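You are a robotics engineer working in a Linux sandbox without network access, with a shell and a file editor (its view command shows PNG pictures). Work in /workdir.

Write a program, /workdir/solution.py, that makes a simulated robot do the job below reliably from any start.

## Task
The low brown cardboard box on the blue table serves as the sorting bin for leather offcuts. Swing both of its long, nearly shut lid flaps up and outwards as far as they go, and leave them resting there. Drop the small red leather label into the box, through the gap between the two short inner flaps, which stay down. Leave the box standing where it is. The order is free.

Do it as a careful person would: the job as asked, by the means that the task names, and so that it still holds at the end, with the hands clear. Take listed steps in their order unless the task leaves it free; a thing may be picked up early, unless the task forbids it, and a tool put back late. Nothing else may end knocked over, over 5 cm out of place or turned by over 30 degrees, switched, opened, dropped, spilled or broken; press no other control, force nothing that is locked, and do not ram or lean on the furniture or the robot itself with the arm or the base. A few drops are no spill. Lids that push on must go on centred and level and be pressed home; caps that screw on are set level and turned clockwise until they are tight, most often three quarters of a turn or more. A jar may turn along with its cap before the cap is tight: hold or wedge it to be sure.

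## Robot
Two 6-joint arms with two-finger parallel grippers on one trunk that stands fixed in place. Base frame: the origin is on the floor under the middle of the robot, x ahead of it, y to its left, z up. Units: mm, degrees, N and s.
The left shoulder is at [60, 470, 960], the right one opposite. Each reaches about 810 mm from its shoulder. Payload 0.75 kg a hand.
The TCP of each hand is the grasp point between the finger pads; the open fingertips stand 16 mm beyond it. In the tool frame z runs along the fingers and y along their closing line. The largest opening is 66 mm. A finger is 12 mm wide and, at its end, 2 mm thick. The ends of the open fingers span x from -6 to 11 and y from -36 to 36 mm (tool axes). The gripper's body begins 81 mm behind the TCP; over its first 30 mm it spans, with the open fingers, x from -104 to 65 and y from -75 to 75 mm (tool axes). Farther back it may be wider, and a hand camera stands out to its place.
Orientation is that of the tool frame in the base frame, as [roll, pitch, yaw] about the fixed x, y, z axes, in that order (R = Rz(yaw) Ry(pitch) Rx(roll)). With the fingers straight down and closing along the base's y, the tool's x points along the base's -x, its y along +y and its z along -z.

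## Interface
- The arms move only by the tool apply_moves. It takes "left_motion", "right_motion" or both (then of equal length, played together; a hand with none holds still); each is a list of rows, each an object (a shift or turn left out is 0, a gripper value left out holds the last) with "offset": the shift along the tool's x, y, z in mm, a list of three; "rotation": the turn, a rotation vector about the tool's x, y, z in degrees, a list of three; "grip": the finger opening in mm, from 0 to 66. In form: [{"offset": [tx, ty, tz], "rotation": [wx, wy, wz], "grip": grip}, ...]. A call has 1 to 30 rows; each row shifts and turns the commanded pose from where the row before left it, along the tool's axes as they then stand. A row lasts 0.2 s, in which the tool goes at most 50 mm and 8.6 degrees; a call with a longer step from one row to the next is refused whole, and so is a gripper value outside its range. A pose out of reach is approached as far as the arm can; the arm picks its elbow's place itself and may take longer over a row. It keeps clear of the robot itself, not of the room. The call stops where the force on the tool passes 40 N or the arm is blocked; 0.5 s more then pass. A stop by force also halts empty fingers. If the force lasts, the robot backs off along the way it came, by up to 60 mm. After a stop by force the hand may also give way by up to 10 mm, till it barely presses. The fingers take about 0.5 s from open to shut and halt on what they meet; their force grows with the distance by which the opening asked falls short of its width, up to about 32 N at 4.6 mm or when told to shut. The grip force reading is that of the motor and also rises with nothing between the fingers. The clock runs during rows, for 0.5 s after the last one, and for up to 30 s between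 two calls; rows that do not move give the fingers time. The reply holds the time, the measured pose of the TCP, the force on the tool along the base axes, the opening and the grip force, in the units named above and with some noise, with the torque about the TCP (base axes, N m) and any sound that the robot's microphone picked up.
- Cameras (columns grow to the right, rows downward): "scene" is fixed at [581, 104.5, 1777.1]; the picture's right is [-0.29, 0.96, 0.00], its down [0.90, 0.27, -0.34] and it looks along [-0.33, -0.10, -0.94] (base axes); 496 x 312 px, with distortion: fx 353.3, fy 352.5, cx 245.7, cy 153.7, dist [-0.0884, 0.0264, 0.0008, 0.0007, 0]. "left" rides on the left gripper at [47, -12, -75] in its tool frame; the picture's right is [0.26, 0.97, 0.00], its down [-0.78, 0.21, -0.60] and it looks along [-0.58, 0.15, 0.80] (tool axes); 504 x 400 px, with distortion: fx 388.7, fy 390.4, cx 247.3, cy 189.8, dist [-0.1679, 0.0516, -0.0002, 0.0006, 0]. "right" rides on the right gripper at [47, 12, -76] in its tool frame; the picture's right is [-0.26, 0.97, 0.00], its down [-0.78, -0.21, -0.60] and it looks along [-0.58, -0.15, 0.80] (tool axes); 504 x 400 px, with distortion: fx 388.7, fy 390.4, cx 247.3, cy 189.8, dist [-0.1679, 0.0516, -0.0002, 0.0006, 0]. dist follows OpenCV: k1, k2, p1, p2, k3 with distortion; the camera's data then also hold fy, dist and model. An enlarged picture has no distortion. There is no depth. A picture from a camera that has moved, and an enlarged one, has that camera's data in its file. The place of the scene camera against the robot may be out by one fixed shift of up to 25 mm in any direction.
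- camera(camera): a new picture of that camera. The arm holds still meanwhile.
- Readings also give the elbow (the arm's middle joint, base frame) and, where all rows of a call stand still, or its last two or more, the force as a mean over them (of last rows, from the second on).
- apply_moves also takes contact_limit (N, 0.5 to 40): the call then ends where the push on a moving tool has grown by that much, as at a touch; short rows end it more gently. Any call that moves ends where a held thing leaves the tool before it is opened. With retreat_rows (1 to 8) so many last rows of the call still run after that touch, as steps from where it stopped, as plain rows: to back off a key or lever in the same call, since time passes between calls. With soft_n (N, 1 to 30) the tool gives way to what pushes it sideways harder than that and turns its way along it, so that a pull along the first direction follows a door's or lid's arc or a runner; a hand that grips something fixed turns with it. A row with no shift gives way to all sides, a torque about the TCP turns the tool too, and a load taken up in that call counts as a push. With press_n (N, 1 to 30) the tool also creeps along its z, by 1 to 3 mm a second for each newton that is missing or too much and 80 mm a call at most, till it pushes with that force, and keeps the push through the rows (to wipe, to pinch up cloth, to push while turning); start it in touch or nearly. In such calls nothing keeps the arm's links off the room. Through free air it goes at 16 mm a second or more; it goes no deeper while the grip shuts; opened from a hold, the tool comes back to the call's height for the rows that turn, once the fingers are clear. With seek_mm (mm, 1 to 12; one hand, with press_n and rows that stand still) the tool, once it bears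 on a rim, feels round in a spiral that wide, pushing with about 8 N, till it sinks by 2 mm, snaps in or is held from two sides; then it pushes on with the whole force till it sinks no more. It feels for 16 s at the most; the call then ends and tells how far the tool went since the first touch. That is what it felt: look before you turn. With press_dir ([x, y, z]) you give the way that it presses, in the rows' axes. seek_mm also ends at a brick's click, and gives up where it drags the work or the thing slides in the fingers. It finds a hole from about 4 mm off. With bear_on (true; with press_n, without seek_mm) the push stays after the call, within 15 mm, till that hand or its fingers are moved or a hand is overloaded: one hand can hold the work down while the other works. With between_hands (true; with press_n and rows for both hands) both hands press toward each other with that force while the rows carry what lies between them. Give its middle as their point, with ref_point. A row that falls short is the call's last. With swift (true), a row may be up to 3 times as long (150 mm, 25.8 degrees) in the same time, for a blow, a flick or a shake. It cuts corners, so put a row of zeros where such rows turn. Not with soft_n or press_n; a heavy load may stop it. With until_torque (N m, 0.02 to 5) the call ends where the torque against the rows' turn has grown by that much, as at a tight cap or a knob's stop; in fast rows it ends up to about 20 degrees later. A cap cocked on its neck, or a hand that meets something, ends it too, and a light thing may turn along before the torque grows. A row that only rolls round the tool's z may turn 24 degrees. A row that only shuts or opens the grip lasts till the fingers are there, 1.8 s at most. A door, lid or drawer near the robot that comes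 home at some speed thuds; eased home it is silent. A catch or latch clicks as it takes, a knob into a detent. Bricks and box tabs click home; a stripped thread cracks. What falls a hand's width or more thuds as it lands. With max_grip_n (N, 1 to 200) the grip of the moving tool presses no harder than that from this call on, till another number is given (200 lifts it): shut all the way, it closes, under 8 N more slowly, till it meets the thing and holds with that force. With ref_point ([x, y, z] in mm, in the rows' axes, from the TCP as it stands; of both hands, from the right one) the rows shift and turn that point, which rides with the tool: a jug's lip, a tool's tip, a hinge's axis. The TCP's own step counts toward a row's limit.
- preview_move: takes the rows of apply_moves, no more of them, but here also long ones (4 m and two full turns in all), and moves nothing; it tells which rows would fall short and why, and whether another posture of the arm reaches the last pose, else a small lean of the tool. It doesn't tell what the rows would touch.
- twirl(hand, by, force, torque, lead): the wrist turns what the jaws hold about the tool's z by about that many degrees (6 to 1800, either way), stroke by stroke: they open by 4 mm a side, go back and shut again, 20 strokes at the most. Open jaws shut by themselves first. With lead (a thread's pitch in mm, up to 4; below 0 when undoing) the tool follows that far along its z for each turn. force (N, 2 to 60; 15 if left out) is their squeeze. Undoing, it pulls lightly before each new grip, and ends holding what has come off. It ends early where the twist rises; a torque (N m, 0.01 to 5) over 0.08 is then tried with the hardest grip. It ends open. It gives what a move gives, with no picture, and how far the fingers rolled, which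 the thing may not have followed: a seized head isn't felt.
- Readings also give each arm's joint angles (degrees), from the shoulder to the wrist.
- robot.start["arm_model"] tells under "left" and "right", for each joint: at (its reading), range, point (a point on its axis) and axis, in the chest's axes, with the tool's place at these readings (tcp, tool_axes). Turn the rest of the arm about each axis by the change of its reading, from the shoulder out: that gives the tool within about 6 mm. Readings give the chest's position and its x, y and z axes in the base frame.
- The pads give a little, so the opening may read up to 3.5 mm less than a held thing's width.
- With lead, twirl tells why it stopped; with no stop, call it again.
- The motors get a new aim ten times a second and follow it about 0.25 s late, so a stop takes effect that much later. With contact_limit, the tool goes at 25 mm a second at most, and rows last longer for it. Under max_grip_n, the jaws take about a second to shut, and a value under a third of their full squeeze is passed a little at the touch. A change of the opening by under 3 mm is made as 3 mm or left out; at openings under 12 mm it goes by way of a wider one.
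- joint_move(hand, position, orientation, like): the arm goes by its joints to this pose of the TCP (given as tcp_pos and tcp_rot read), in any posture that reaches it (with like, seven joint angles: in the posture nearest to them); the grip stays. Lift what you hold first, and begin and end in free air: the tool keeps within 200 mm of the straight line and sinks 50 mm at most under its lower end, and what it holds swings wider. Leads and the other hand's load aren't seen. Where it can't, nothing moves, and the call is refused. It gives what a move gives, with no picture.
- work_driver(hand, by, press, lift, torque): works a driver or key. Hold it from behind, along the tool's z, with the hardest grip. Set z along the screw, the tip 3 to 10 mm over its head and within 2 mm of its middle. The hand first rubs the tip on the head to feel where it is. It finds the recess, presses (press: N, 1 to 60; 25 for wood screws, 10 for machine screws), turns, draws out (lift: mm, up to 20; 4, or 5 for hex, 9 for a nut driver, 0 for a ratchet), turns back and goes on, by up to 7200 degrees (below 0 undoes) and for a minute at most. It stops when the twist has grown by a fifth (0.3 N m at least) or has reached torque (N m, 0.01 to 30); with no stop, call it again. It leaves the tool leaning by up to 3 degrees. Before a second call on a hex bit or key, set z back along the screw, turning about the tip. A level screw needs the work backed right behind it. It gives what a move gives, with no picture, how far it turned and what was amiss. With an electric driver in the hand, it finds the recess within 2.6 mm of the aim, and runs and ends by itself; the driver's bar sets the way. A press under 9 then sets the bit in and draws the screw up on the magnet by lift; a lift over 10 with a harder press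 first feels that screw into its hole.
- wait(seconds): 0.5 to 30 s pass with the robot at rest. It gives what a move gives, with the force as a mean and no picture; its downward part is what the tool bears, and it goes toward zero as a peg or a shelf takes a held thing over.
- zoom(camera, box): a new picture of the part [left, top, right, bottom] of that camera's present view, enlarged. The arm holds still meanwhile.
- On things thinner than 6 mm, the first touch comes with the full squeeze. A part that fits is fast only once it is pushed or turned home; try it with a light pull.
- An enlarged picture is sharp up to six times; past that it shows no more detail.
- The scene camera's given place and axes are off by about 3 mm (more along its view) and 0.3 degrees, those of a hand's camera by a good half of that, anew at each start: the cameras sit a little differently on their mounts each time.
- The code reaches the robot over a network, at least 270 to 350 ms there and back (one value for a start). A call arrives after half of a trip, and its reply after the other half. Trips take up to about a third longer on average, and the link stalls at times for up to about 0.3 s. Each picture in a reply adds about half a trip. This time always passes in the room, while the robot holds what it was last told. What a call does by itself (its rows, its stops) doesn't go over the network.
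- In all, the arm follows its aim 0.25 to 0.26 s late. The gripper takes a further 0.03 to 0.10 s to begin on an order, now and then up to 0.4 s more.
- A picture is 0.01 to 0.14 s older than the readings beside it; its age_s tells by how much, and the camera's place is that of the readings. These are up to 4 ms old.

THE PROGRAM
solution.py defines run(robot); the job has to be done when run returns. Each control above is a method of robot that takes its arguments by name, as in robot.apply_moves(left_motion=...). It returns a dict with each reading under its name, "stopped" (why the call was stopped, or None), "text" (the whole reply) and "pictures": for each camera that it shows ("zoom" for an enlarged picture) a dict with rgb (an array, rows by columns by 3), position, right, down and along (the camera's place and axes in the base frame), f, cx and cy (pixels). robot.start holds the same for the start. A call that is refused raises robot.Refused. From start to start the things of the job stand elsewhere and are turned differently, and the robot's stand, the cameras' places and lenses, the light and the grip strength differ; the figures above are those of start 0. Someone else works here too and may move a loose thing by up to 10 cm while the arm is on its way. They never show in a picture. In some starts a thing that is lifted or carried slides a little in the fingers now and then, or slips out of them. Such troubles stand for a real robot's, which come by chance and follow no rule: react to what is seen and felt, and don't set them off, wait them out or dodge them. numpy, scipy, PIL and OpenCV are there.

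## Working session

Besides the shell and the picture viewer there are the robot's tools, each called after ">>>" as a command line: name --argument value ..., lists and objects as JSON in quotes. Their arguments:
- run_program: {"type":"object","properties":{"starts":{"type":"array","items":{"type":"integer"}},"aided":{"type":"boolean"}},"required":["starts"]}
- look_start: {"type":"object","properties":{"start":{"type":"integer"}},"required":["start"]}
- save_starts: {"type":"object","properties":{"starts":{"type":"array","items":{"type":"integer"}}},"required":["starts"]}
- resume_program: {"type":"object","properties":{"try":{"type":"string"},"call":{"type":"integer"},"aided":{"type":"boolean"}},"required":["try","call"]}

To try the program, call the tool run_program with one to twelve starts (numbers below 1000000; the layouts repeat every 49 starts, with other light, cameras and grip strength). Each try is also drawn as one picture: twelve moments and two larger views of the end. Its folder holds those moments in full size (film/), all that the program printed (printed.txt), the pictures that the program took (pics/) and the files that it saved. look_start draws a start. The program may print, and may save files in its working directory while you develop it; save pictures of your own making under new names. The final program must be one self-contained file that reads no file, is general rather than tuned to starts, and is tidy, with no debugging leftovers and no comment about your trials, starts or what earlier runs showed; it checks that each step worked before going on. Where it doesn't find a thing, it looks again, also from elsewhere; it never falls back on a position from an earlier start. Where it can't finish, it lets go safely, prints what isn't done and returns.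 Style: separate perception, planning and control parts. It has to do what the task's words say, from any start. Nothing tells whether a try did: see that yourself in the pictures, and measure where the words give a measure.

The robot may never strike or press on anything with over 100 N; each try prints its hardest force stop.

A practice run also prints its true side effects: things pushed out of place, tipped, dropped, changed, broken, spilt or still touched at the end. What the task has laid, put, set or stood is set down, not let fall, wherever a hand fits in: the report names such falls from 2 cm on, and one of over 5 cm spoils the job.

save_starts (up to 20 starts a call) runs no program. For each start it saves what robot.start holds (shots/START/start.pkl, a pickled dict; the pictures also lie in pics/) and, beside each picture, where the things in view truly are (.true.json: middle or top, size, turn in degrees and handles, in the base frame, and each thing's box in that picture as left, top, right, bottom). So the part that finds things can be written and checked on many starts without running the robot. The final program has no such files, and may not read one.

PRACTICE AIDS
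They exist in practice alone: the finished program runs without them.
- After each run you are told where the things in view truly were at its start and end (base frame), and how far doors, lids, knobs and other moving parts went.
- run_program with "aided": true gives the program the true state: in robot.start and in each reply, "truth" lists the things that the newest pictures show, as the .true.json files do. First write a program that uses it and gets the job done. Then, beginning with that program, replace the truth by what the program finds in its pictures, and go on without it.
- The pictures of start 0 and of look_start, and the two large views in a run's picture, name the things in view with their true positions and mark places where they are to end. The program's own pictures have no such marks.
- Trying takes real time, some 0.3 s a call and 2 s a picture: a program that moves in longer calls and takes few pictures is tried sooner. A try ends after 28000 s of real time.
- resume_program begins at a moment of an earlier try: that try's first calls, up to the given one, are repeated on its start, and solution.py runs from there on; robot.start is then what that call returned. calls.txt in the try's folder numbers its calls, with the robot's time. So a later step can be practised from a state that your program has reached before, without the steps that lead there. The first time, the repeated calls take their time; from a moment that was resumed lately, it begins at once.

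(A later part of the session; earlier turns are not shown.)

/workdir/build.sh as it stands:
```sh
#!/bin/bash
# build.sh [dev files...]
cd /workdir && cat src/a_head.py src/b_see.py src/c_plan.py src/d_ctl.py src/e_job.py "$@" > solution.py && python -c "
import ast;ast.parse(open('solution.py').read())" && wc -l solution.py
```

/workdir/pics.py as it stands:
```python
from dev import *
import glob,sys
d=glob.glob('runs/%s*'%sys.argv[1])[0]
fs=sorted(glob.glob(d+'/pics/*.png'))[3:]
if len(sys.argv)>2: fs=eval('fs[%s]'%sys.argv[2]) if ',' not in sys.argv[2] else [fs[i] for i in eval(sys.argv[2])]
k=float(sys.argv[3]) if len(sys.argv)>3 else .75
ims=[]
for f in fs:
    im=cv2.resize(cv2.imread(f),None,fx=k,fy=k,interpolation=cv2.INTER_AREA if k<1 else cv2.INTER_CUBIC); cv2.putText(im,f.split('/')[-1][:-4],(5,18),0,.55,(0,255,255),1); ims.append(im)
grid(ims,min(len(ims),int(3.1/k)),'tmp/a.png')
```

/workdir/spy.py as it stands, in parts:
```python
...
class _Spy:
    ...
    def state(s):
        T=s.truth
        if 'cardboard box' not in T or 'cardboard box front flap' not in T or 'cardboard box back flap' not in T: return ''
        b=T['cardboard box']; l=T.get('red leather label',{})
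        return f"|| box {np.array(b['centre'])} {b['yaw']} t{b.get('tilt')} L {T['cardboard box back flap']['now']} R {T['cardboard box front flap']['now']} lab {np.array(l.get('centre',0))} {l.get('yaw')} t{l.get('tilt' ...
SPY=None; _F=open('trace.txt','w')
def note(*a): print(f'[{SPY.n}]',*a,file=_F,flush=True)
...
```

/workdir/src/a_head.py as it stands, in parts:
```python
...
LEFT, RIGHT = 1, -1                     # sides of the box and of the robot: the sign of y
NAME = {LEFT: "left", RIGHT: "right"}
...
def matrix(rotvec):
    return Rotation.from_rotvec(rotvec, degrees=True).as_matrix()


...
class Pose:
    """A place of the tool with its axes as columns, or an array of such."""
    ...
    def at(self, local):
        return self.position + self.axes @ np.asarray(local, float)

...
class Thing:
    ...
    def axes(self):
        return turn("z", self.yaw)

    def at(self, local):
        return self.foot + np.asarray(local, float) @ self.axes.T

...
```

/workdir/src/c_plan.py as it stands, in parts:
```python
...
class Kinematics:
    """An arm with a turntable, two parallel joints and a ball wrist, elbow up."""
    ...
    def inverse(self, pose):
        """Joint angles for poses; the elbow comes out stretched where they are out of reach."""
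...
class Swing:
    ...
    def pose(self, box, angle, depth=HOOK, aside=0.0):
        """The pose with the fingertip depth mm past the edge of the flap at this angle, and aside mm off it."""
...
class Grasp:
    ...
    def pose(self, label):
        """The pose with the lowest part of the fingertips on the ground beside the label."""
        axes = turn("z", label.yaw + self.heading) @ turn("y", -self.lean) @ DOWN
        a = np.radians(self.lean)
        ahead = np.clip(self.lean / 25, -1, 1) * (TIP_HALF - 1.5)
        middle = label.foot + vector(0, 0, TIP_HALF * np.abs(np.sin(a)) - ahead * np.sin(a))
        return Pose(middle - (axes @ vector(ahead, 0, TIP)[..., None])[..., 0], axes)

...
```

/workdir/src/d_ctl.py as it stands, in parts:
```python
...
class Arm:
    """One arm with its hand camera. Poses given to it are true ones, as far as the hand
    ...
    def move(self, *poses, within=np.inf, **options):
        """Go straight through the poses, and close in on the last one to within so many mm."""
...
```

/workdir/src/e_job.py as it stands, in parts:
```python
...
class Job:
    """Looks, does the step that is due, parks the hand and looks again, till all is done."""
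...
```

>>> run_program --starts '[35,0]' --aided true

```text
start 35: the program ran to its end; ended at 810 s after 354 calls; force stops 0; side effects: none; picture: runs/011_start35/film.png
truly, at the start (base frame, mm): cardboard box front flap middle [520.0, -84.0, 947.0], turned to -60.3 degrees (shut -90.0, open 60.0); cardboard box back flap middle [520.0, 55.0, 947.0], turned to -60.3 degrees (shut -90.0, open 60.0); red leather label middle [493.0, -184.0, 821.0], turned 139.0 degrees; cardboard box middle [520.0, -14.0, 866.0], turned 0.0 degrees; cardboard box left flap middle [429.0, -14.0, 912.0], turned to -90.0 degrees (shut -90.0, open 60.0); cardboard box right flap middle [611.0, -14.0, 912.0], turned to -90.0 degrees (shut -90.0, open 60.0)
truly, at the end (base frame, mm): cardboard box front flap middle [516.0, -87.0, 947.0], turned to -60.7 degrees (shut -90.0, open 60.0); cardboard box back flap middle [514.0, 157.0, 947.0], turned to 60.0 degrees (shut -90.0, open 60.0); red leather label middle [570.0, 63.0, 827.0], turned -166.0 degrees; cardboard box middle [515.0, -18.0, 866.0], turned 0.0 degrees
truly, parts that move: cardboard box front flap turns from -90 (shut) to 60 (open) degrees: -60.3 at the start, -60.7 to -60.3 on the way, -60.7 at the end; cardboard box back flap turns from -90 (shut) to 60 (open) degrees: -60.3 at the start, -60.3 to 60 on the way, 60 at the end; cardboard box left flap turns from -90 (shut) to 60 (open) degrees: -90 at the start, -90 to -90 on the way, -90 at the end; cardboard box right flap turns from -90 (shut) to 60 (open) degrees: -90 at the start, -90 to -90 on the way, -90 at the end; shavings box slides from 0 (shut) to 40 (open) mm: 0 at the start, 0 to 0 on the way, 0 at the end;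 sharpener crank turns from 0 (shut) to 360 (open) degrees: 0 at the start, 0 to 0 on the way, 0 at the end; silver binder clip arm turns from 0 (shut) to 30 (open) degrees: -0 at the start, -0 to -0 on the way, -0 at the end; black binder clip arm turns from 0 (shut) to 30 (open) degrees: -0 at the start, -0 to -0 on the way, -0 at the end
Setback: the right arm stopped early: stopped in row 1 (right hand): the held thing left the tool; the commanded pose is now the measured one.
Setback: the label is not to be seen.
Setback: the label is not to be seen.
Setback: the label is not to be seen.
Setback: the label is not to be seen.
Setback: the label is not to be seen.
Setback: the label is not to be seen.
Setback: the label is not to be seen.
Setback: the label is not to be seen.
Setback: the label is not to be seen.
Setback: the label is not to be seen.
Not done: the right flap is not fully open; the label is not in the box.

start 0: the program ran to its end; ended at 153 s after 104 calls; force stops 0; side effects: none; picture: runs/011_start0/film.png
truly, at the start (base frame, mm): cardboard box front flap middle [442.0, -65.0, 947.0], turned to -60.3 degrees (shut -90.0, open 60.0); cardboard box back flap middle [470.0, 71.0, 947.0], turned to -60.3 degrees (shut -90.0, open 60.0); red leather label middle [451.0, -197.0, 821.0], turned -38.0 degrees; cardboard box middle [456.0, 3.0, 866.0], turned -12.0 degrees; cardboard box left flap middle [367.0, 22.0, 912.0], turned to -90.0 degrees (shut -90.0, open 60.0); cardboard box right flap middle [545.0, -16.0, 912.0], turned to -90.0 degrees (shut -90.0, open 60.0)
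truly, at the end (base frame, mm): cardboard box front flap middle [415.0, -162.0, 947.0], turned to 60.0 degrees (shut -90.0, open 60.0); cardboard box back flap middle [493.0, 178.0, 947.0], turned to 60.0 degrees (shut -90.0, open 60.0); red leather label middle [516.0, 66.0, 827.0], turned 133.0 degrees; cardboard box middle [454.0, 8.0, 866.0], turned -13.0 degrees
truly, parts that move: cardboard box front flap turns from -90 (shut) to 60 (open) degrees: -60.3 at the start, -60.8 to 60 on the way, 60 at the end; cardboard box back flap turns from -90 (shut) to 60 (open) degrees: -60.3 at the start, -60.3 to 60 on the way, 60 at the end; cardboard box left flap turns from -90 (shut) to 60 (open) degrees: -90 at the start, -90 to -90 on the way, -90 at the end; cardboard box right flap turns from -90 (shut) to 60 (open) degrees: -90 at the start, -90 to -90 on the way, -90 at the end; shavings box slides from 0 (shut) to 40 (open) mm: 0 at the start, 0 to 0 on the way, 0 at the end; sharpener crank turns from 0 (shut) to 360 (open) degrees: 0 at the start, 0 to 0 on the way, 0 at the end; silver binder clip arm turns from 0 (shut) to 30 (open) degrees: -0 at the start, -0 to -0 on the way, -0 at the end
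Both flaps are open and the label is in the box.
```

```bash
cd /workdir; cut -c1-210 runs/011_start35/trace.txt | head -75
```

```text
[3]     move {} miss [ 0.8 -1.9  0.3] F [-12.1, -3.3, -12.6]
[4]     move {} miss [1.9 1.8 0.9] F [-10.6, 2.0, -9.5]
[5]      fit [531.6 -25.3 817.6   0.1 -60.1 -60.2] d [-4.1  4.4 -2.4 -0. ] err [ 0.  0. -0.] 217 1.00
[5]      fit [531.8 -25.7 817.6   0.1 -60.2 -60.2] d [ 0.2 -0.4  0.   0. ] err [0. 0. 0.] 217 1.00
[6]      fit [530.7 -26.2 818.3   0.1 -60.2 -60.1] d [-1.  -0.5  0.6 -0. ] err [0. 0. 0.] 217 1.00
[6]    label [ 504.4 -197.4  818.3  -40.8]
[6] SURVEY [530.7 -26.2 818.3   0.1 -60.2 -60.1] [ 504.4 -197.4  818.3  -40.8] shift [0. 0. 0.] || box [520. -14. 866.] 0.0 t0 L -60.3 R -60.3 lab [ 493. -184.  821.] 139.0 t0
[6]  plan swing the left flap right [   1. -115.   20.   12.   64.   45.]
[6]  plan look at the box right 
[8]      fit [531.5 -25.6 818.2  -0.  -60.2 -60.2] d [ 0.7  0.6 -0.  -0.1] err [ 0.  0. -0.] 186 0.99
[9]      fit [521.8 -13.8 818.   -0.  -60.2 -60.2] d [-8.9 12.4 -0.3 -0.1] err [-0.5 -0.3  2.9] 201 1.00
[9]  plan swing the left flap right [   1. -115.   20.   12.   64.   45.]
[11]      fit [521.3 -12.9 817.9  -0.  -60.3 -59.8] d [-0.6  0.9 -0.1  0. ] err [-0.7 -0.1  2.8] 148 0.99
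[12]     move {'within': 3} miss [-0.5 -0.4 -2.2] F [-5.6, -8.2, 0.4]
[13]      fit [521.3 -12.6 818.4  -0.  -60.4 -59.8] d [0.1 0.3 0.5 0. ] err [-0.6 -0.1  2.7] 150 0.93
[14]     move {'pace': 12} miss [-0.6 -1.3 -0.5] F [-13.1, -21.1, -5.8]
[16]     move {'pace': 15, 'free': False} miss [-0.3  0.4  1. ] F [-6.9, -22.4, 0.7]
[19]    drift 0.07 143 || box [520. -13. 866.] 0.0 t0 L 52.3 R -60.5 lab [ 493. -184.  821.] 139.0 t0
[21]    drift 0.12 143 || box [520. -13. 866.] 0.0 t0 L 54.1 R -60.5 lab [ 493. -184.  821.] 139.0 t0
[23]    drift 0.14 143 || box [520. -13. 866.] 0.0 t0 L 56.6 R -60.5 lab [ 493. -184.  821.] 139.0 t0
[25]    drift 0.13 143 || box [520. -13. 866.] 0.0 t0 L 57.3 R -60.5 lab [ 493. -184.  821.] 139.0 t0
[27]    drift 0.14 143 || box [520. -13. 866.] 0.0 t0 L 60.0 R -60.5 lab [ 493. -184.  821.] 139.0 t0
[29]    drift 1.52 142 || box [520. -13. 867.] 0.0 t1 L 60.0 R -60.6 lab [ 493. -184.  821.] 139.0 t0
[30]     move {'pace': 15} miss [ 1.6 -0.6 -2. ] F [9.6, 27.4, -2.8]
[32]  done open_flap || box [520. -13. 866.] 0.0 t0 L 60.0 R -60.6 lab [ 493. -184.  821.] 139.0 t0
[33]      fit [522.1 -11.6 818.2  -0.1  59.9 -60.2] d [ 0.8  1.  -0.2 -0.1] err [ 0. -0. -0.] 240 0.98
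[34]      fit [521.3 -12.4 818.5  -0.1  60.  -60.6] d [-0.8 -0.8  0.3 -0. ] err [0. 0. 0.] 230 1.00
[34]    label [ 494.9 -183.9  818.5  -40.3]
[34] SURVEY [521.3 -12.4 818.5  -0.1  60.  -60.6] [ 494.9 -183.9  818.5  -40.3] shift [-9.4 13.6  0.1] || box [520. -13. 866.] 0.0 t0 L 60.0 R -60.6 lab [ 493. -184.  821.] 139.0 t0
[34]  plan carry the label to the gap right [90. 30.]
[34]  plan pick up the label right [90. 30.]
[36]      fit [522.  -11.7 818.3  -0.1  60.  -60.5] d [ 0.8  0.7 -0.2  0. ] err [-0. -0. -0.] 237 0.97
[37]    label [ 495.2 -179.9  818.5  -40.6]
[37]      fit [ 497.1 -176.9  823.8  -40.9] d [ 1.9  2.9  5.3 -0.3] err [ 1.4 -1.7  2.7] 100 1.00
[38]     move {'grip': np.float64(66.0)} miss [-2.6 -0.8 -2. ] F [-11.3, -7.8, 0.5]
[39]      fit [ 494.6 -179.9  820.4  -40.7] d [-2.5 -3.  -3.4  0.2] err [ 0.1 -0.6  2.7] 100 1.00
[40]     move {'pace': 15} miss [1.8 0.6 1. ] F [-11.3, -6.2, 3.2]
[41]      fit [ 494.4 -180.3  820.   -40.7] d [-0.2 -0.3 -0.3  0.1] err [-0.2 -0.5  2.7] 98 1.00
[42]     move {'within': 2.5, 'pace': 10} miss [0.6 1.6 0.6] F [-11.2, -5.9, 4.4]
[47]    touch from 12.6 [(852.1, 3.2), (849.2, 4.4), (845.2, 6.0), (841.6, 6.1), (839.4, 8.2), (839.2, 12.4), (839.3, 3.0)]
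[49]    grip (0,) 53.3 || box [520. -13. 866.] 0.0 t0 L 60.0 R -60.6 lab [ 496. -186.  822.] 138.0 t0
[49]  plan reach the gap right [  0.  80. 128.]
[50]     move {'pace': 12} miss [-0.8 -1.3 -0.8] F [11.4, 8.1, -5.9]
[51]  done check_hold || box [520. -13. 866.] 0.0 t0 L 60.0 R -60.6 lab [ 462. -213.  856.] 139.0 t0
[53]      fit [522.1 -11.7 818.3  -0.1  60.  -60.5] d [ 0.8  0.6 -0.2  0. ] err [-0. -0. -0.] 213 0.99
[54]      fit [519.   -7.6 823.1  -0.1  59.6 -60.6] d [-2.3  4.7  4.6  0. ] err [-2.3  0.4  1.6] 39 0.95
[55]     move {'within': 3, 'pace': 15} miss [-1.3  0.6  1. ] F [1.3, 3.1, 4.8]
[56]      fit [518.   -7.6 823.3  -0.1  59.4 -60.6] d [-1.   0.   0.2  0. ] err [-2.3  0.3  1.4] 22 0.81
[59]   !! move the right arm stopped early: stopped in row 1 (right hand): the held thing left the tool; the commanded pose is now the measured one || box [520. -13. 866.] 0.0 t0 L 60.0 R -60.6 lab [575.  67. 8
[60]    grip (np.float64(66.0),) 65.1 || box [518. -15. 866.] 0.0 t0 L 60.0 R -60.6 lab [573.  65. 827.] -166.0 t0
[60]  done put_label_back || box [518. -15. 866.] 0.0 t0 L 60.0 R -60.6 lab [573.  65. 827.] -166.0 t0
[62]   !! deliver_label the right arm stopped early: stopped in row 1 (right hand): the held thing left the tool; the commanded pose is now the measured one || box [515. -18. 866.] 0.0 t0 L 60.0 R -60.7 lab [57
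[63]      fit [514.9 -11.7 823.    0.4  59.7 -60.5] d [-4.1 -4.  -0.1  0.5] err [-0. -0.  0.] 229 0.98
[64]      fit [514.3 -12.3 823.3   0.4  59.9 -60.7] d [-0.6 -0.7  0.2 -0.1] err [0. 0. 0.] 226 0.98
[64]    label None
[64] SURVEY [514.3 -12.3 823.3   0.4  59.9 -60.7] None shift [-11.8  18.4   4.8] || box [515. -18. 866.] 0.0 t0 L 60.0 R -60.7 lab [570.  63. 827.] -166.0 t0
[64]  plan look round the box right 
[66]    label None
[67]  plan look round the box left 
[69]    label None
[70]  plan look round the box right 
[72]    label None
[73]  plan look round the box right 
[75]    label None
[76]  plan look round the box right 
[78]    label None
[79]  plan look round the box left 
[81]    label None
[82]  plan look round the box left 
[84]    label None
[85]  plan look round the box left 
[87]    label None
[88]  plan look round the box right 
[90]    label None
[91]   !! search_label the label is not to be seen || box [515. -18. 866.] 0.0 t0 L 60.0 R -60.7 lab [570.  63. 827.] -166.0 t0
```

```bash
cd /workdir && grep -v "   fit" runs/011_start0/trace.txt | cut -c1-190
```

```text
[3]     move {} miss [ 0.2 -0.8 -1.1] F [-12.0, -3.3, -11.3]
[4]     move {} miss [0.8 1.3 0.2] F [-10.9, 1.8, -11.8]
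[6]    label [ 436.4 -207.8  824.9  -38.6]
[6] SURVEY [442.6  -5.9 824.9 -12.  -59.5 -60.7] [ 436.4 -207.8  824.9  -38.6] shift [0. 0. 0.] || box [456.   3. 866.] -12.0 t0 L -60.3 R -60.3 lab [ 451. -197.  821.] -38.0 t0
[6]  plan swing the left flap left [   1. -115.   10.   12.   25.    0.]
[6]  plan look at the box left 
[9]  plan swing the left flap left [   1. -115.   10.   12.   25.    0.]
[12]     move {'within': 3} miss [ 1.8 -0.1 -1.9] F [11.5, -24.3, 5.9]
[14]     move {'pace': 12} miss [ 0.2 -0.2  0.2] F [10.0, -19.6, 2.4]
[15]     move {'pace': 15, 'free': False} miss [-0.6 -0.7 -0.5] F [12.2, -15.6, 3.6]
[18]    drift 0.05 135 || box [455.   7. 866.] -13.0 t0 L 44.7 R -60.4 lab [ 451. -197.  821.] -38.0 t0
[20]    drift 0.07 135 || box [455.   7. 866.] -13.0 t0 L 46.4 R -60.4 lab [ 451. -197.  821.] -38.0 t0
[22]    drift 0.13 135 || box [455.   7. 866.] -13.0 t0 L 49.7 R -60.5 lab [ 451. -197.  821.] -38.0 t0
[24]    drift 0.18 135 || box [455.   7. 866.] -13.0 t0 L 51.6 R -60.5 lab [ 451. -197.  821.] -38.0 t0
[26]    drift 0.19 135 || box [455.   7. 866.] -13.0 t0 L 54.3 R -60.5 lab [ 451. -197.  821.] -38.0 t0
[28]    drift 0.22 135 || box [455.   7. 866.] -13.0 t0 L 55.3 R -60.6 lab [ 451. -197.  821.] -38.0 t0
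[30]    drift 0.27 135 || box [455.   7. 866.] -13.0 t0 L 57.9 R -60.6 lab [ 451. -197.  821.] -38.0 t0
[32]    drift 0.29 135 || box [455.   7. 866.] -13.0 t0 L 59.8 R -60.6 lab [ 451. -197.  821.] -38.0 t0
[34]    drift 3.20 135 || box [455.   8. 869.] -13.0 t1 L 60.0 R -60.6 lab [ 451. -197.  821.] -38.0 t0
[35]     move {'pace': 15} miss [ 0.3 -0.9 -0.4] F [-10.9, 13.3, -7.4]
[36]  done open_flap || box [454.   9. 866.] -13.0 t0 L 60.0 R -60.8 lab [ 451. -197.  821.] -38.0 t0
[38]    label [ 450.3 -203.8  822.1  -39.1]
[38] SURVEY [454.8   3.8 822.1 -13.2  59.8 -61.1] [ 450.3 -203.8  822.1  -39.1] shift [14.   4.1 -2.6] || box [454.   9. 866.] -13.0 t0 L 60.0 R -60.8 lab [ 451. -197.  821.] -38.0 t0
[38]  plan carry the label to the gap right [270.   0.]
[38]  plan pick up the label right [270.   0.]
[42]    label [ 445.6 -199.5  822.1  -36.1]
[43]     move {'grip': np.float64(66.0)} miss [ 0.4 -2.6 -3.1] F [18.1, 11.5, -2.7]
[45]     move {'pace': 15} miss [-0.8 -1.9 -3. ] F [2.8, 2.5, 5.8]
[48]     move {'within': 2.5, 'pace': 10} miss [ 0.3 -0.7 -1.7] F [-13.7, -9.1, 0.8]
[54]    touch from 10.3 [(845.7, -0.4), (846.4, 0.8), (844.7, 5.1), (841.6, 6.5), (839.2, 5.4), (837.0, 9.3), (837.0, 14.2), (837.0, 4.9)]
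[56]    grip (0,) 53.5 || box [454.   9. 866.] -13.0 t0 L 60.0 R -60.8 lab [ 451. -197.  822.] -38.0 t0
[56]  plan reach the gap right [  0.  80. 140.]
[57]     move {'pace': 12} miss [1.2 0.7 0.9] F [-16.1, -12.4, -1.5]
[58]  done check_hold || box [454.   9. 866.] -13.0 t0 L 60.0 R -60.8 lab [ 469. -182.  876.] -38.0 t0
[63]     move {'within': 3, 'pace': 15} miss [ 0.3 -1.9  0.1] F [-12.6, -23.9, 1.0]
[65]     move {'within': 3, 'pace': 10} miss [ 1.6 -0.1  0. ] F [-10.1, -26.1, 0.5]
[66]  done check_hold || box [454.   9. 866.] -13.0 t0 L 60.0 R -60.8 lab [466.  92. 964.] 113.0 t70
[67]    grip (np.float64(66.0),) 65.9 || box [454.   9. 866.] -13.0 t0 L 60.0 R -60.8 lab [516.  67. 827.] 133.0 t0
[68]     move {'pace': 20} miss [-0.   0.  -0.5] F [10.7, 27.3, -1.4]
[69]    label None
[70]  done deliver_label || box [454.   9. 866.] -13.0 t0 L 60.0 R -60.8 lab [516.  67. 827.] 133.0 t0
[72]    label None
[72] SURVEY [454.7   3.8 822.  -13.2  59.8 -61.2] None shift [14.   4.1 -2.6] || box [454.   9. 866.] -13.0 t0 L 60.0 R -60.8 lab [516.  67. 827.] 133.0 t0
[72]  plan swing the right flap left [ -1. -65.  30.   0.  64.  15.]
[72]  plan look at the box left 
[75]  plan swing the right flap left [ -1. -65.  30.   0.  64.  15.]
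[78]     move {'within': 3} miss [1.  1.  0.5] F [-13.0, 16.1, -3.6]
[80]     move {'pace': 12} miss [0.7 0.3 0.4] F [-14.0, 17.1, -3.1]
[81]     move {'pace': 15, 'free': False} miss [0.1 0.2 1.2] F [1.9, -0.5, 6.4]
[84]    drift 0.04 139 || box [454.   9. 866.] -13.0 t0 L 60.0 R 46.9 lab [516.  67. 827.] 133.0 t0
[86]    drift 0.05 139 || box [454.   9. 866.] -13.0 t0 L 60.0 R 47.4 lab [516.  67. 827.] 133.0 t0
[88]    drift 0.07 140 || box [454.   9. 866.] -13.0 t0 L 60.0 R 49.8 lab [516.  67. 827.] 133.0 t0
[90]    drift 0.05 141 || box [454.   9. 866.] -13.0 t0 L 60.0 R 51.7 lab [516.  67. 827.] 133.0 t0
[92]    drift 0.04 140 || box [454.   9. 866.] -13.0 t0 L 60.0 R 54.0 lab [516.  67. 827.] 133.0 t0
[94]    drift 0.03 140 || box [454.   9. 866.] -13.0 t0 L 60.0 R 55.8 lab [516.  67. 827.] 133.0 t0
[96]    drift 0.03 139 || box [454.   9. 866.] -13.0 t0 L 60.0 R 57.9 lab [516.  67. 827.] 133.0 t0
[98]    drift 0.06 141 || box [454.   8. 866.] -13.0 t0 L 60.0 R 60.0 lab [516.  67. 827.] 133.0 t0
[100]    drift 1.39 136 || box [454.   8. 866.] -13.0 t0 L 60.0 R 60.0 lab [516.  66. 827.] 133.0 t0
[101]     move {'pace': 15} miss [0.2 0.5 0.5] F [0.4, -2.9, -8.6]
[102]  done open_flap || box [454.   8. 866.] -13.0 t0 L 60.0 R 60.0 lab [516.  66. 827.] 133.0 t0
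[104]    label None
[104] SURVEY [453.6   6.7 819.8 -13.   59.9  57.2] None shift [13.6  8.1 -4.6] || box [454.   8. 866.] -13.0 t0 L 60.0 R 60.0 lab [516.  66. 827.] 133.0 t0
```

```bash
cd /workdir && ls runs/011_start35/pics | grep png | sed -n 15,45p | tr '\n' ' '; python pics.py 011_start35 17,18,19,20,21,22,23,24,25,26,27,28 0.75; python - <<'EOF'
import pickle
L=pickle.load(open('runs/011_start35/log.pkl','rb'))
for i in range(49,63):
    r=L[i]
    if 'time' in r: 
        T={t['name']:t for t in r.get('truth') or []}
        print(i,r['call'][0],len(r['call'][1].get('right_motion',[])),r['time'],r['right_tcp_pos'],r['right_tcp_rot'],r['right_finger_gap'],r['right_gripper_force'],r['right_ft_force'],T.get('red leather label',{}).get('centre'),T.get('red leather label',{}).get('tilt'))
print(L[58]['text'][:600])
EOF
```

```text
033_zoom.png 035_zoom.png 040_scene.png 041_zoom.png 044_scene.png 045_right.png 047_right.png 049_right.png 062_right.png 065_scene.png 066_right.png 068_right.png 078_scene.png 079_zoom.png 081_right.png 085_left.png 089_right.png 093_right.png 097_right.png 101_left.png 105_left.png 109_left.png 112_right.png 115_scene.png 116_zoom.png 118_right.png 122_left.png 125_right.png 129_right.png 133_right.png 136_left.png 49 apply_moves 3 80.5 [493.1, -185.3, 839.3] [179.4, 30.3, -134.0] 53.3 8.7 [0.4, 0.9, 1.7] [496.0, -186.0, 822.0] 0
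50 apply_moves 5 83.1 [460.3, -211.7, 873.8] [179.4, 29.8, -133.5] 53.3 7.7 [11.4, 8.1, -5.9] [463.0, -213.0, 856.0] 0
52 apply_moves 29 90.4 [480.3, 58.5, 1014.1] [-128.6, -11.0, -68.3] 53.3 8.1 [-2.3, -6.9, 2.2] [498.0, 52.0, 1002.0] 64
55 apply_moves 4 93.2 [504.6, 72.8, 960.7] [-126.5, -9.3, -66.9] 53.3 7.8 [1.3, 3.1, 4.8] [523.0, 67.0, 949.0] 65
57 apply_moves 1 95.1 [506.3, 72.1, 955.1] [-126.8, -9.7, -66.8] 53.3 7.9 [-14.4, -24.4, -1.4] [525.0, 66.0, 943.0] 65
58 apply_moves 1 96.7 [506.5, 71.9, 954.9] [-127.1, -9.6, -67.0] 32.6 0.0 [-2.0, -2.5, -0.9] [575.0, 67.0, 827.0] 0
59 joint_move 0 97.8 [506.1, 70.9, 946.6] [-127.7, -10.1, -67.1] 14.4 0.0 [-8.8, -16.7, 0.6] [575.0, 67.0, 827.0] 0
60 apply_moves 3 99.7 [506.8, 72.0, 950.8] [-127.3, -9.8, -67.0] 65.1 0.1 [-5.6, -11.8, 3.3] [573.0, 65.0, 827.0] 0
61 apply_moves 7 102.0 [466.3, 60.1, 999.8] [-127.5, -9.9, -66.9] 65.9 0.0 [14.0, 24.2, 0.4] [570.0, 63.0, 827.0] 0
62 apply_moves 25 107.9 [356.4, -521.3, 1152.9] [177.4, 0.9, 179.0] 65.9 0.0 [10.6, -2.0, 5.8] [570.0, 63.0, 827.0] 0
time: 96.7
left_tcp_pos: [358.2, 521.7, 1150.6]
left_tcp_rot: [-179.8, -0.5, 180.0]
left_ft_force: [-0.4, 0.1, 0.1]
left_wrist_torque: [0.04, 0.01, 0.05]
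left_finger_gap: 65.9
left_gripper_force: 0.1
left_joint angles: [-9.9, -8.1, 0.0, 81.6, 0.2, 107.0, -10.0]
left_elbow: [77.1, 473.0, 1265.2]
right_tcp_pos: [506.5, 71.9, 954.9]
right_tcp_rot: [-127.1, -9.6, -67.0]
right_ft_force: [-2.0, -2.5, -0.9]
right_wrist_torque: [0.09, -0.18, 0.13]
right_finger_gap: 32.6
right_gripper_force: 0.0
right_joint angles: [59.6, 54.0, 0.0, 38.8, -44.5, 52.6, -41.4]
right_elbow: [199.9, -229.9, 1087.9]
right j
```

View /workdir/tmp/a.png

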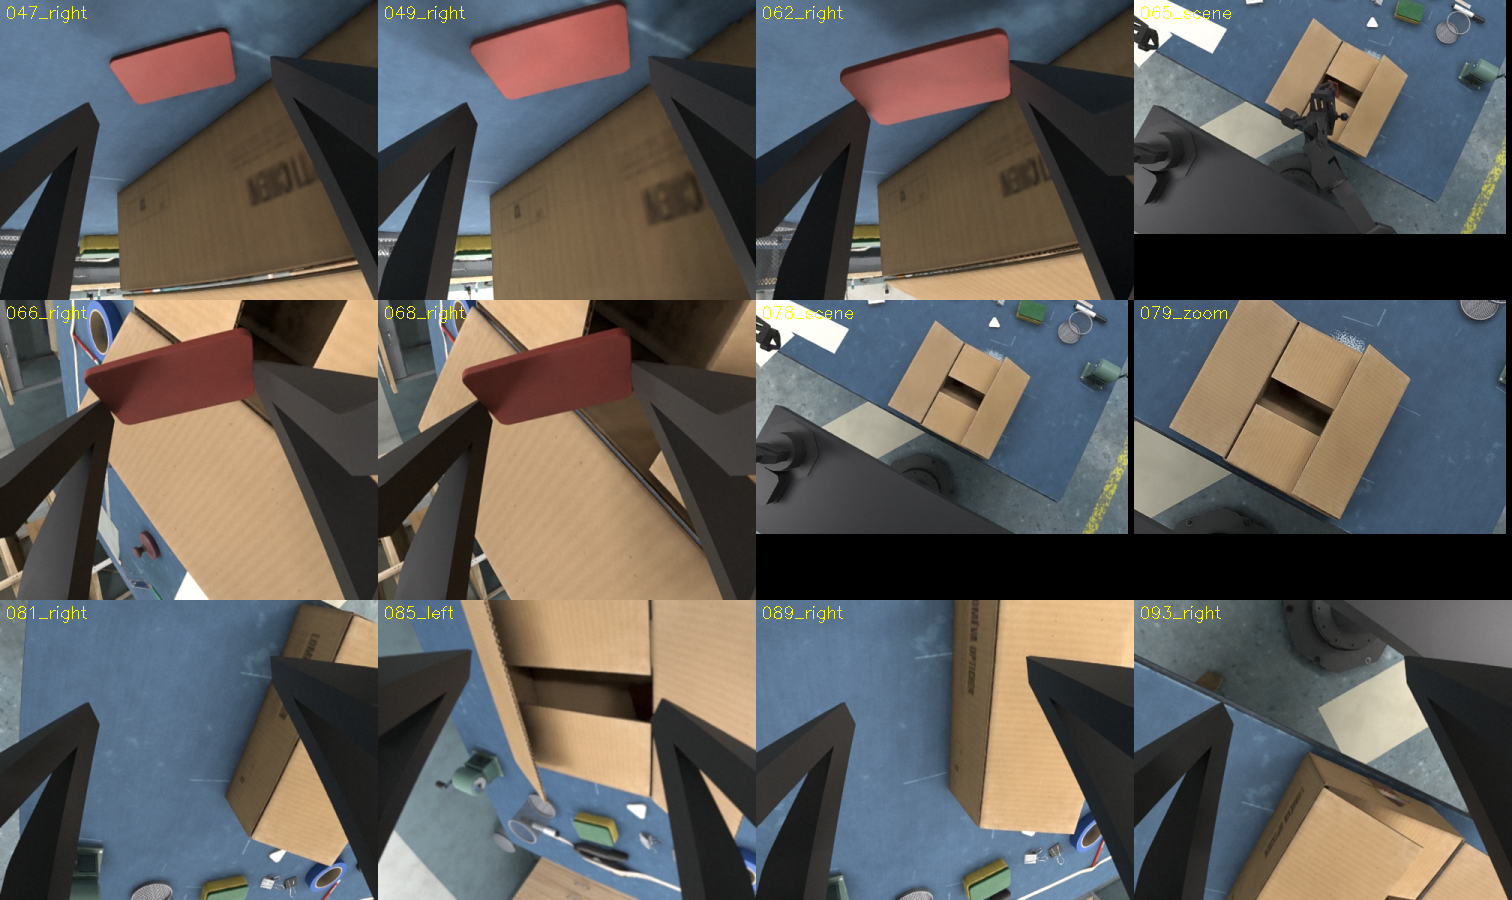

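```bash
cd /workdir && cat > t_lag3.py <<'EOF'
import sys,glob
from dev import *
exec(open('src/a_head.py').read()+open('src/b_see.py').read()+open('src/c_plan.py').read())
np.set_printoptions(precision=2,suppress=True,linewidth=200)
D=[]
for d in sum([glob.glob('runs/%s*'%a) for a in sys.argv[1:]],[]):
    try: L=pickle.load(open(d+'/log.pkl','rb'))
    except Exception: continue
    for s in (LEFT,RIGHT):
        n=NAME[s]; K=Kinematics(s,L[0]['arm_model'][n],L[0]['chest position']); cmd=None
        rd=lambda r: Pose(np.array(r[n+'_tcp_pos']),Rot.from_euler('xyz',r[n+'_tcp_rot'],degrees=True).as_matrix())
        prev=K.inverse(rd(L[0]))
        for r in L[1:]:
            name,kw=r['call']
            if name=='joint_move' and kw['hand']==n:
                cmd=Pose(np.array(kw['position']),Rot.from_euler('xyz',kw['orientation'],degrees=True).as_matrix()); prev=K.inverse(rd(r))
            elif name=='apply_moves' and n+'_motion' in kw and cmd is not None:
                qs=[K.inverse(cmd)]
                for row in kw[n+'_motion']:
                    cmd=Pose(cmd.at(row.get('offset',[0,0,0])),cmd.axes@matrix(row.get('rotation',[0,0,0]))); qs.append(K.inverse(cmd))
                q=K.inverse(rd(r))
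                if not r['stopped'] and rd(r).position[2]>846:
                    P=rd(r); last=qs[-1]-qs[-2]
                    D.append(np.r_[q-qs[-1],q-prev,last,np.linalg.norm((P.position-K.shoulder)[:2]),np.linalg.norm((P.at([0,0,-150])-K.shoulder)[:2]),len(qs)-1,q])
                prev=q
D=np.array(D); print(len(D))
for j in range(6):
  for sg in (1,-1):
    for kind,m in (('short',(D[:,20]<=3)&(sg*D[:,6+j]>.15)),('long',(D[:,20]>3)&(sg*D[:,12+j]>.5))):
        y=D[m,j]
        if len(y)<5: continue
        out=f'q{j+1} {sg:+d} {kind:5s} n{len(y):3d} mean {y.mean():.2f} sd {y.std():.2f}'
        if j in (1,2):
            for c in (18,19):
                A=np.c_[np.ones(len(y)),D[m,c]]; k=np.linalg.lstsq(A,y,rcond=None)[0]; out+=f' | {k[0]:.2f} {k[1]:.4f} sd {(y-A@k).std():.2f}'
        print(out)
EOF
python t_lag3.py 011
```

```text
255
q1 +1 short n 16 mean -0.14 sd 0.07
q1 +1 long  n  7 mean -0.23 sd 0.17
q1 -1 short n  6 mean 0.20 sd 0.07
q1 -1 long  n  5 mean 0.41 sd 0.18
q2 +1 short n 26 mean 0.29 sd 0.23 | -0.58 0.0014 sd 0.15 | -1.02 0.0024 sd 0.15
q2 +1 long  n 14 mean 0.08 sd 0.24 | -0.14 0.0004 sd 0.23 | -0.19 0.0006 sd 0.23
q2 -1 long  n  8 mean 2.75 sd 0.45 | 1.04 0.0030 sd 0.17 | 0.54 0.0044 sd 0.14
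q3 +1 short n 18 mean 0.15 sd 0.23 | -0.20 0.0007 sd 0.21 | -0.50 0.0014 sd 0.20
q3 +1 long  n  6 mean -0.21 sd 0.34 | -0.22 0.0000 sd 0.34 | -0.09 -0.0002 sd 0.34
q3 -1 short n 14 mean 0.61 sd 0.40 | 2.20 -0.0024 sd 0.31 | 2.71 -0.0038 sd 0.29
q3 -1 long  n 12 mean 0.85 sd 0.42 | 0.08 0.0016 sd 0.35 | 0.01 0.0018 sd 0.36
q4 +1 short n  5 mean -0.35 sd 0.30
q4 -1 short n 19 mean 0.54 sd 0.37
q5 +1 long  n  5 mean -0.00 sd 0.14
q5 -1 short n 26 mean 0.28 sd 0.26
q5 -1 long  n  5 mean 0.27 sd 0.25
q6 +1 short n 20 mean -0.36 sd 0.39
q6 +1 long  n  7 mean -0.13 sd 0.36
q6 -1 short n  7 mean 0.30 sd 0.43
q6 -1 long  n  8 mean 0.32 sd 0.30
```

```bash
cd /workdir && python - <<'EOF'
import pickle
L=pickle.load(open('runs/011_start0/log.pkl','rb'))
for i in range(9,18):
    r=L[i]
    T={t['name']:t for t in r.get('truth') or []}
    print(i,r['call'][0],r.get('left_tcp_pos'),T['cardboard box']['centre'],T['cardboard box']['yaw'],T['cardboard box back flap']['now'],T['cardboard box front flap']['now'])
EOF
sed -n 8,22p runs/011_start0/trace.txt | cut -c1-150; python pics.py 011_start0 2,3,4,5,6,7 1
```

```text
9 camera None [456.0, 3.0, 866.0] -12.0 -60.3 -60.3
10 apply_moves [347.4, 44.9, 1037.1] [456.0, 3.0, 866.0] -12.0 -60.3 -60.3
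11 camera None [456.0, 3.0, 866.0] -12.0 -60.3 -60.3
12 apply_moves [351.2, 51.3, 1010.0] [456.0, 3.0, 866.0] -12.0 -60.3 -60.3
13 camera None [456.0, 3.0, 866.0] -12.0 -60.3 -60.3
14 apply_moves [354.1, 71.4, 977.3] [456.0, 3.0, 866.0] -12.0 -60.3 -60.3
15 apply_moves [390.4, 230.7, 1017.3] [455.0, 7.0, 866.0] -13.0 41.7 -60.4
16 zoom None [455.0, 7.0, 866.0] -13.0 41.8 -60.4
17 apply_moves [391.4, 234.2, 1015.1] [455.0, 7.0, 866.0] -13.0 44.3 -60.4
[6]  plan swing the left flap left [   1. -115.   10.   12.   25.    0.]
[6]  plan look at the box left 
[8]      fit [441.7  -6.6 824.9 -12.  -59.5 -60.8] d [-0.8 -0.7 -0.  -0. ] err [-0. -0.  0.] 222 1.00
[9]      fit [456.5  -0.5 821.7 -12.  -60.1 -60. ] d [13.9  5.4 -3.2 -0. ] err [-0.2  2.  -0.2] 224 0.99
[9]  plan swing the left flap left [   1. -115.   10.   12.   25.    0.]
[11]      fit [456.4  -1.4 822.1 -12.  -60.3 -59.8] d [-0.1 -0.8  0.4 -0. ] err [-0.4  2.2  0.4] 133 0.98
[12]     move {'within': 3} miss [ 1.8 -0.1 -1.9] F [11.5, -24.3, 5.9]
[13]      fit [456.5  -1.8 822.3 -12.  -60.4 -59.8] d [ 0.1 -0.5  0.2 -0. ] err [-0.4  2.2  0.6] 135 0.97
[14]     move {'pace': 12} miss [ 0.2 -0.2  0.2] F [10.0, -19.6, 2.4]
[15]     move {'pace': 15, 'free': False} miss [-0.6 -0.7 -0.5] F [12.2, -15.6, 3.6]
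[18]    drift 0.05 135 || box [455.   7. 866.] -13.0 t0 L 44.7 R -60.4 lab [ 451. -197.  821.] -38.0 t0
[20]    drift 0.07 135 || box [455.   7. 866.] -13.0 t0 L 46.4 R -60.4 lab [ 451. -197.  821.] -38.0 t0
[22]    drift 0.13 135 || box [455.   7. 866.] -13.0 t0 L 49.7 R -60.5 lab [ 451. -197.  821.] -38.0 t0
[24]    drift 0.18 135 || box [455.   7. 866.] -13.0 t0 L 51.6 R -60.5 lab [ 451. -197.  821.] -38.0 t0
[26]    drift 0.19 135 || box [455.   7. 866.] -13.0 t0 L 54.3 R -60.5 lab [ 451. -197.  821.] -38.0 t0
```

View /workdir/tmp/a.png

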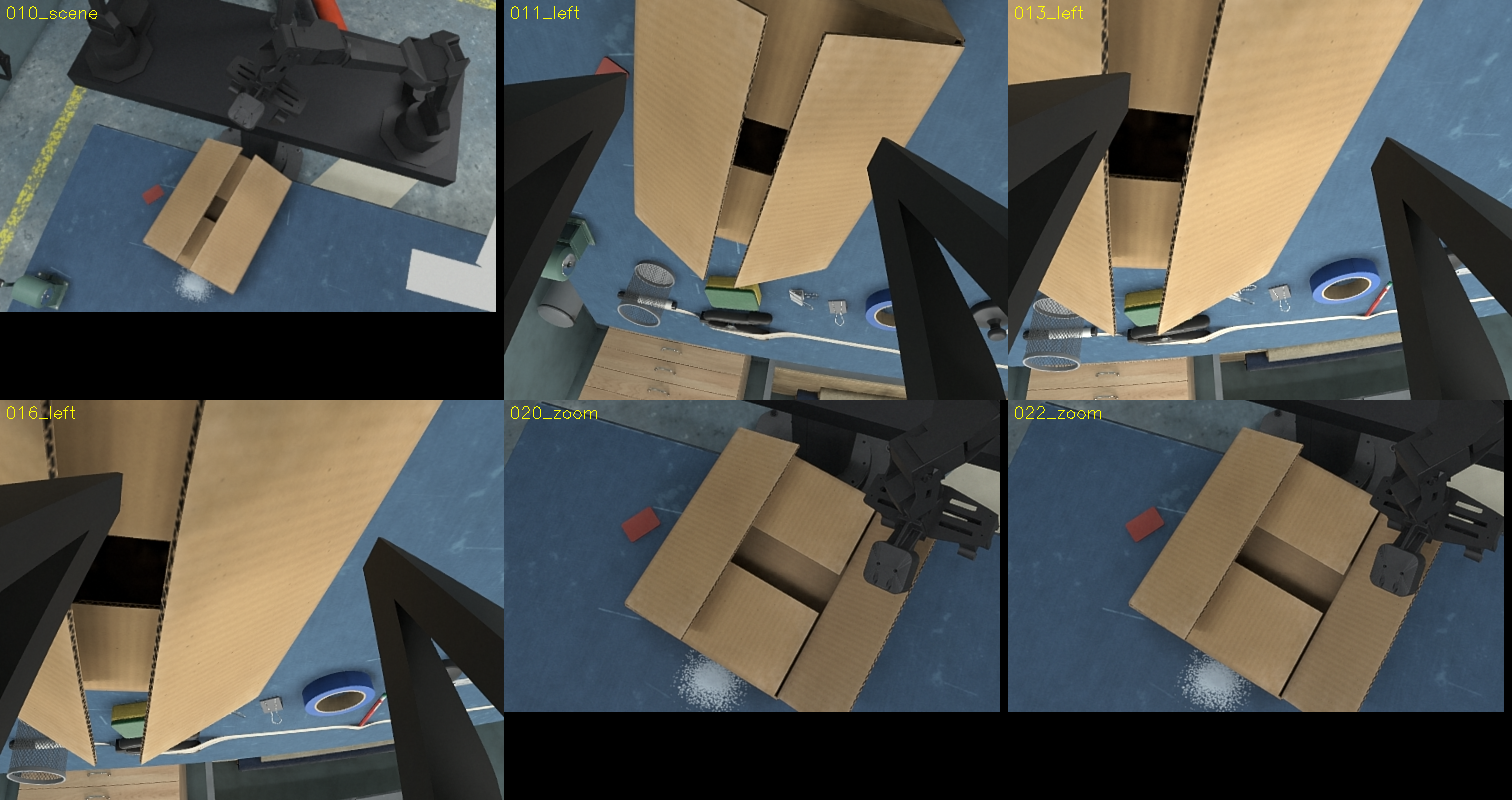

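```bash
cd /workdir && cat > x4.py <<'EOF'
class Done(Exception): pass
def push_home(self, arm, swing):
    box=self.box
    for a,b in ((-60,-35),(-35,-10),(-10,15),(15,44)):
        arm.move(*[swing.pose(box, angle) for angle in np.linspace(a,b,4)], pace=5, free=False); note('SLOW',b,SPY.state())
    raise Done
Job.push_home=push_home
_r0=run
def run(robot):
    with suppress(Done): _r0(robot)
Arm.park=lambda *a: None
EOF
./build.sh x4.py spy.py
```

```text
1303 solution.py
```

>>> run_program --starts '[0]' --aided true

```text
start 0: the program ran to its end; ended at 39 s after 18 calls; force stops 0; side effects: none; picture: runs/012_start0/film.png
truly, at the start (base frame, mm): cardboard box front flap middle [442.0, -65.0, 947.0], turned to -60.3 degrees (shut -90.0, open 60.0); cardboard box back flap middle [470.0, 71.0, 947.0], turned to -60.3 degrees (shut -90.0, open 60.0); red leather label middle [451.0, -197.0, 821.0], turned -38.0 degrees; cardboard box middle [456.0, 3.0, 866.0], turned -12.0 degrees; cardboard box left flap middle [367.0, 22.0, 912.0], turned to -90.0 degrees (shut -90.0, open 60.0); cardboard box right flap middle [545.0, -16.0, 912.0], turned to -90.0 degrees (shut -90.0, open 60.0)
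truly, at the end (base frame, mm): cardboard box front flap middle [438.0, -58.0, 947.0], turned to -60.6 degrees (shut -90.0, open 60.0); cardboard box back flap middle [492.0, 166.0, 964.0], turned to 39.8 degrees (shut -90.0, open 60.0); red leather label middle [451.0, -197.0, 821.0], turned -38.0 degrees; cardboard box middle [454.0, 10.0, 866.0], turned -14.0 degrees; cardboard box left flap middle [366.0, 31.0, 913.0], turned to -90.0 degrees (shut -90.0, open 60.0); cardboard box right flap middle [543.0, -12.0, 913.0], turned to -90.0 degrees (shut -90.0, open 60.0)
truly, parts that move: cardboard box front flap turns from -90 (shut) to 60 (open) degrees: -60.3 at the start, -60.6 to -60.3 on the way, -60.6 at the end; cardboard box back flap turns from -90 (shut) to 60 (open) degrees: -60.3 at the start, -60.3 to 39.8 on the way, 39.8 at the end; cardboard box left flap turns from -90 (shut) to 60 (open) degrees: -90 at the start, -90 to -90 on the way, -90 at the end; cardboard box right flap turns from -90 (shut) to 60 (open) degrees: -90 at the start, -90 to -90 on the way, -90 at the end
```

```bash
cd /workdir && grep SLOW runs/012_start0/trace.txt
```

```text
[15] SLOW -35 || box [455.   8. 866.] -13.0 t0 L -35.8 R -60.4 lab [ 451. -197.  821.] -38.0 t0
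[16] SLOW -10 || box [454.  10. 866.] -14.0 t0 L -13.9 R -60.5 lab [ 451. -197.  821.] -38.0 t0
[17] SLOW 15 || box [454.  10. 866.] -14.0 t0 L 9.9 R -60.5 lab [ 451. -197.  821.] -38.0 t0
[18] SLOW 44 || box [454.  10. 866.] -14.0 t0 L 39.1 R -60.6 lab [ 451. -197.  821.] -38.0 t0
```

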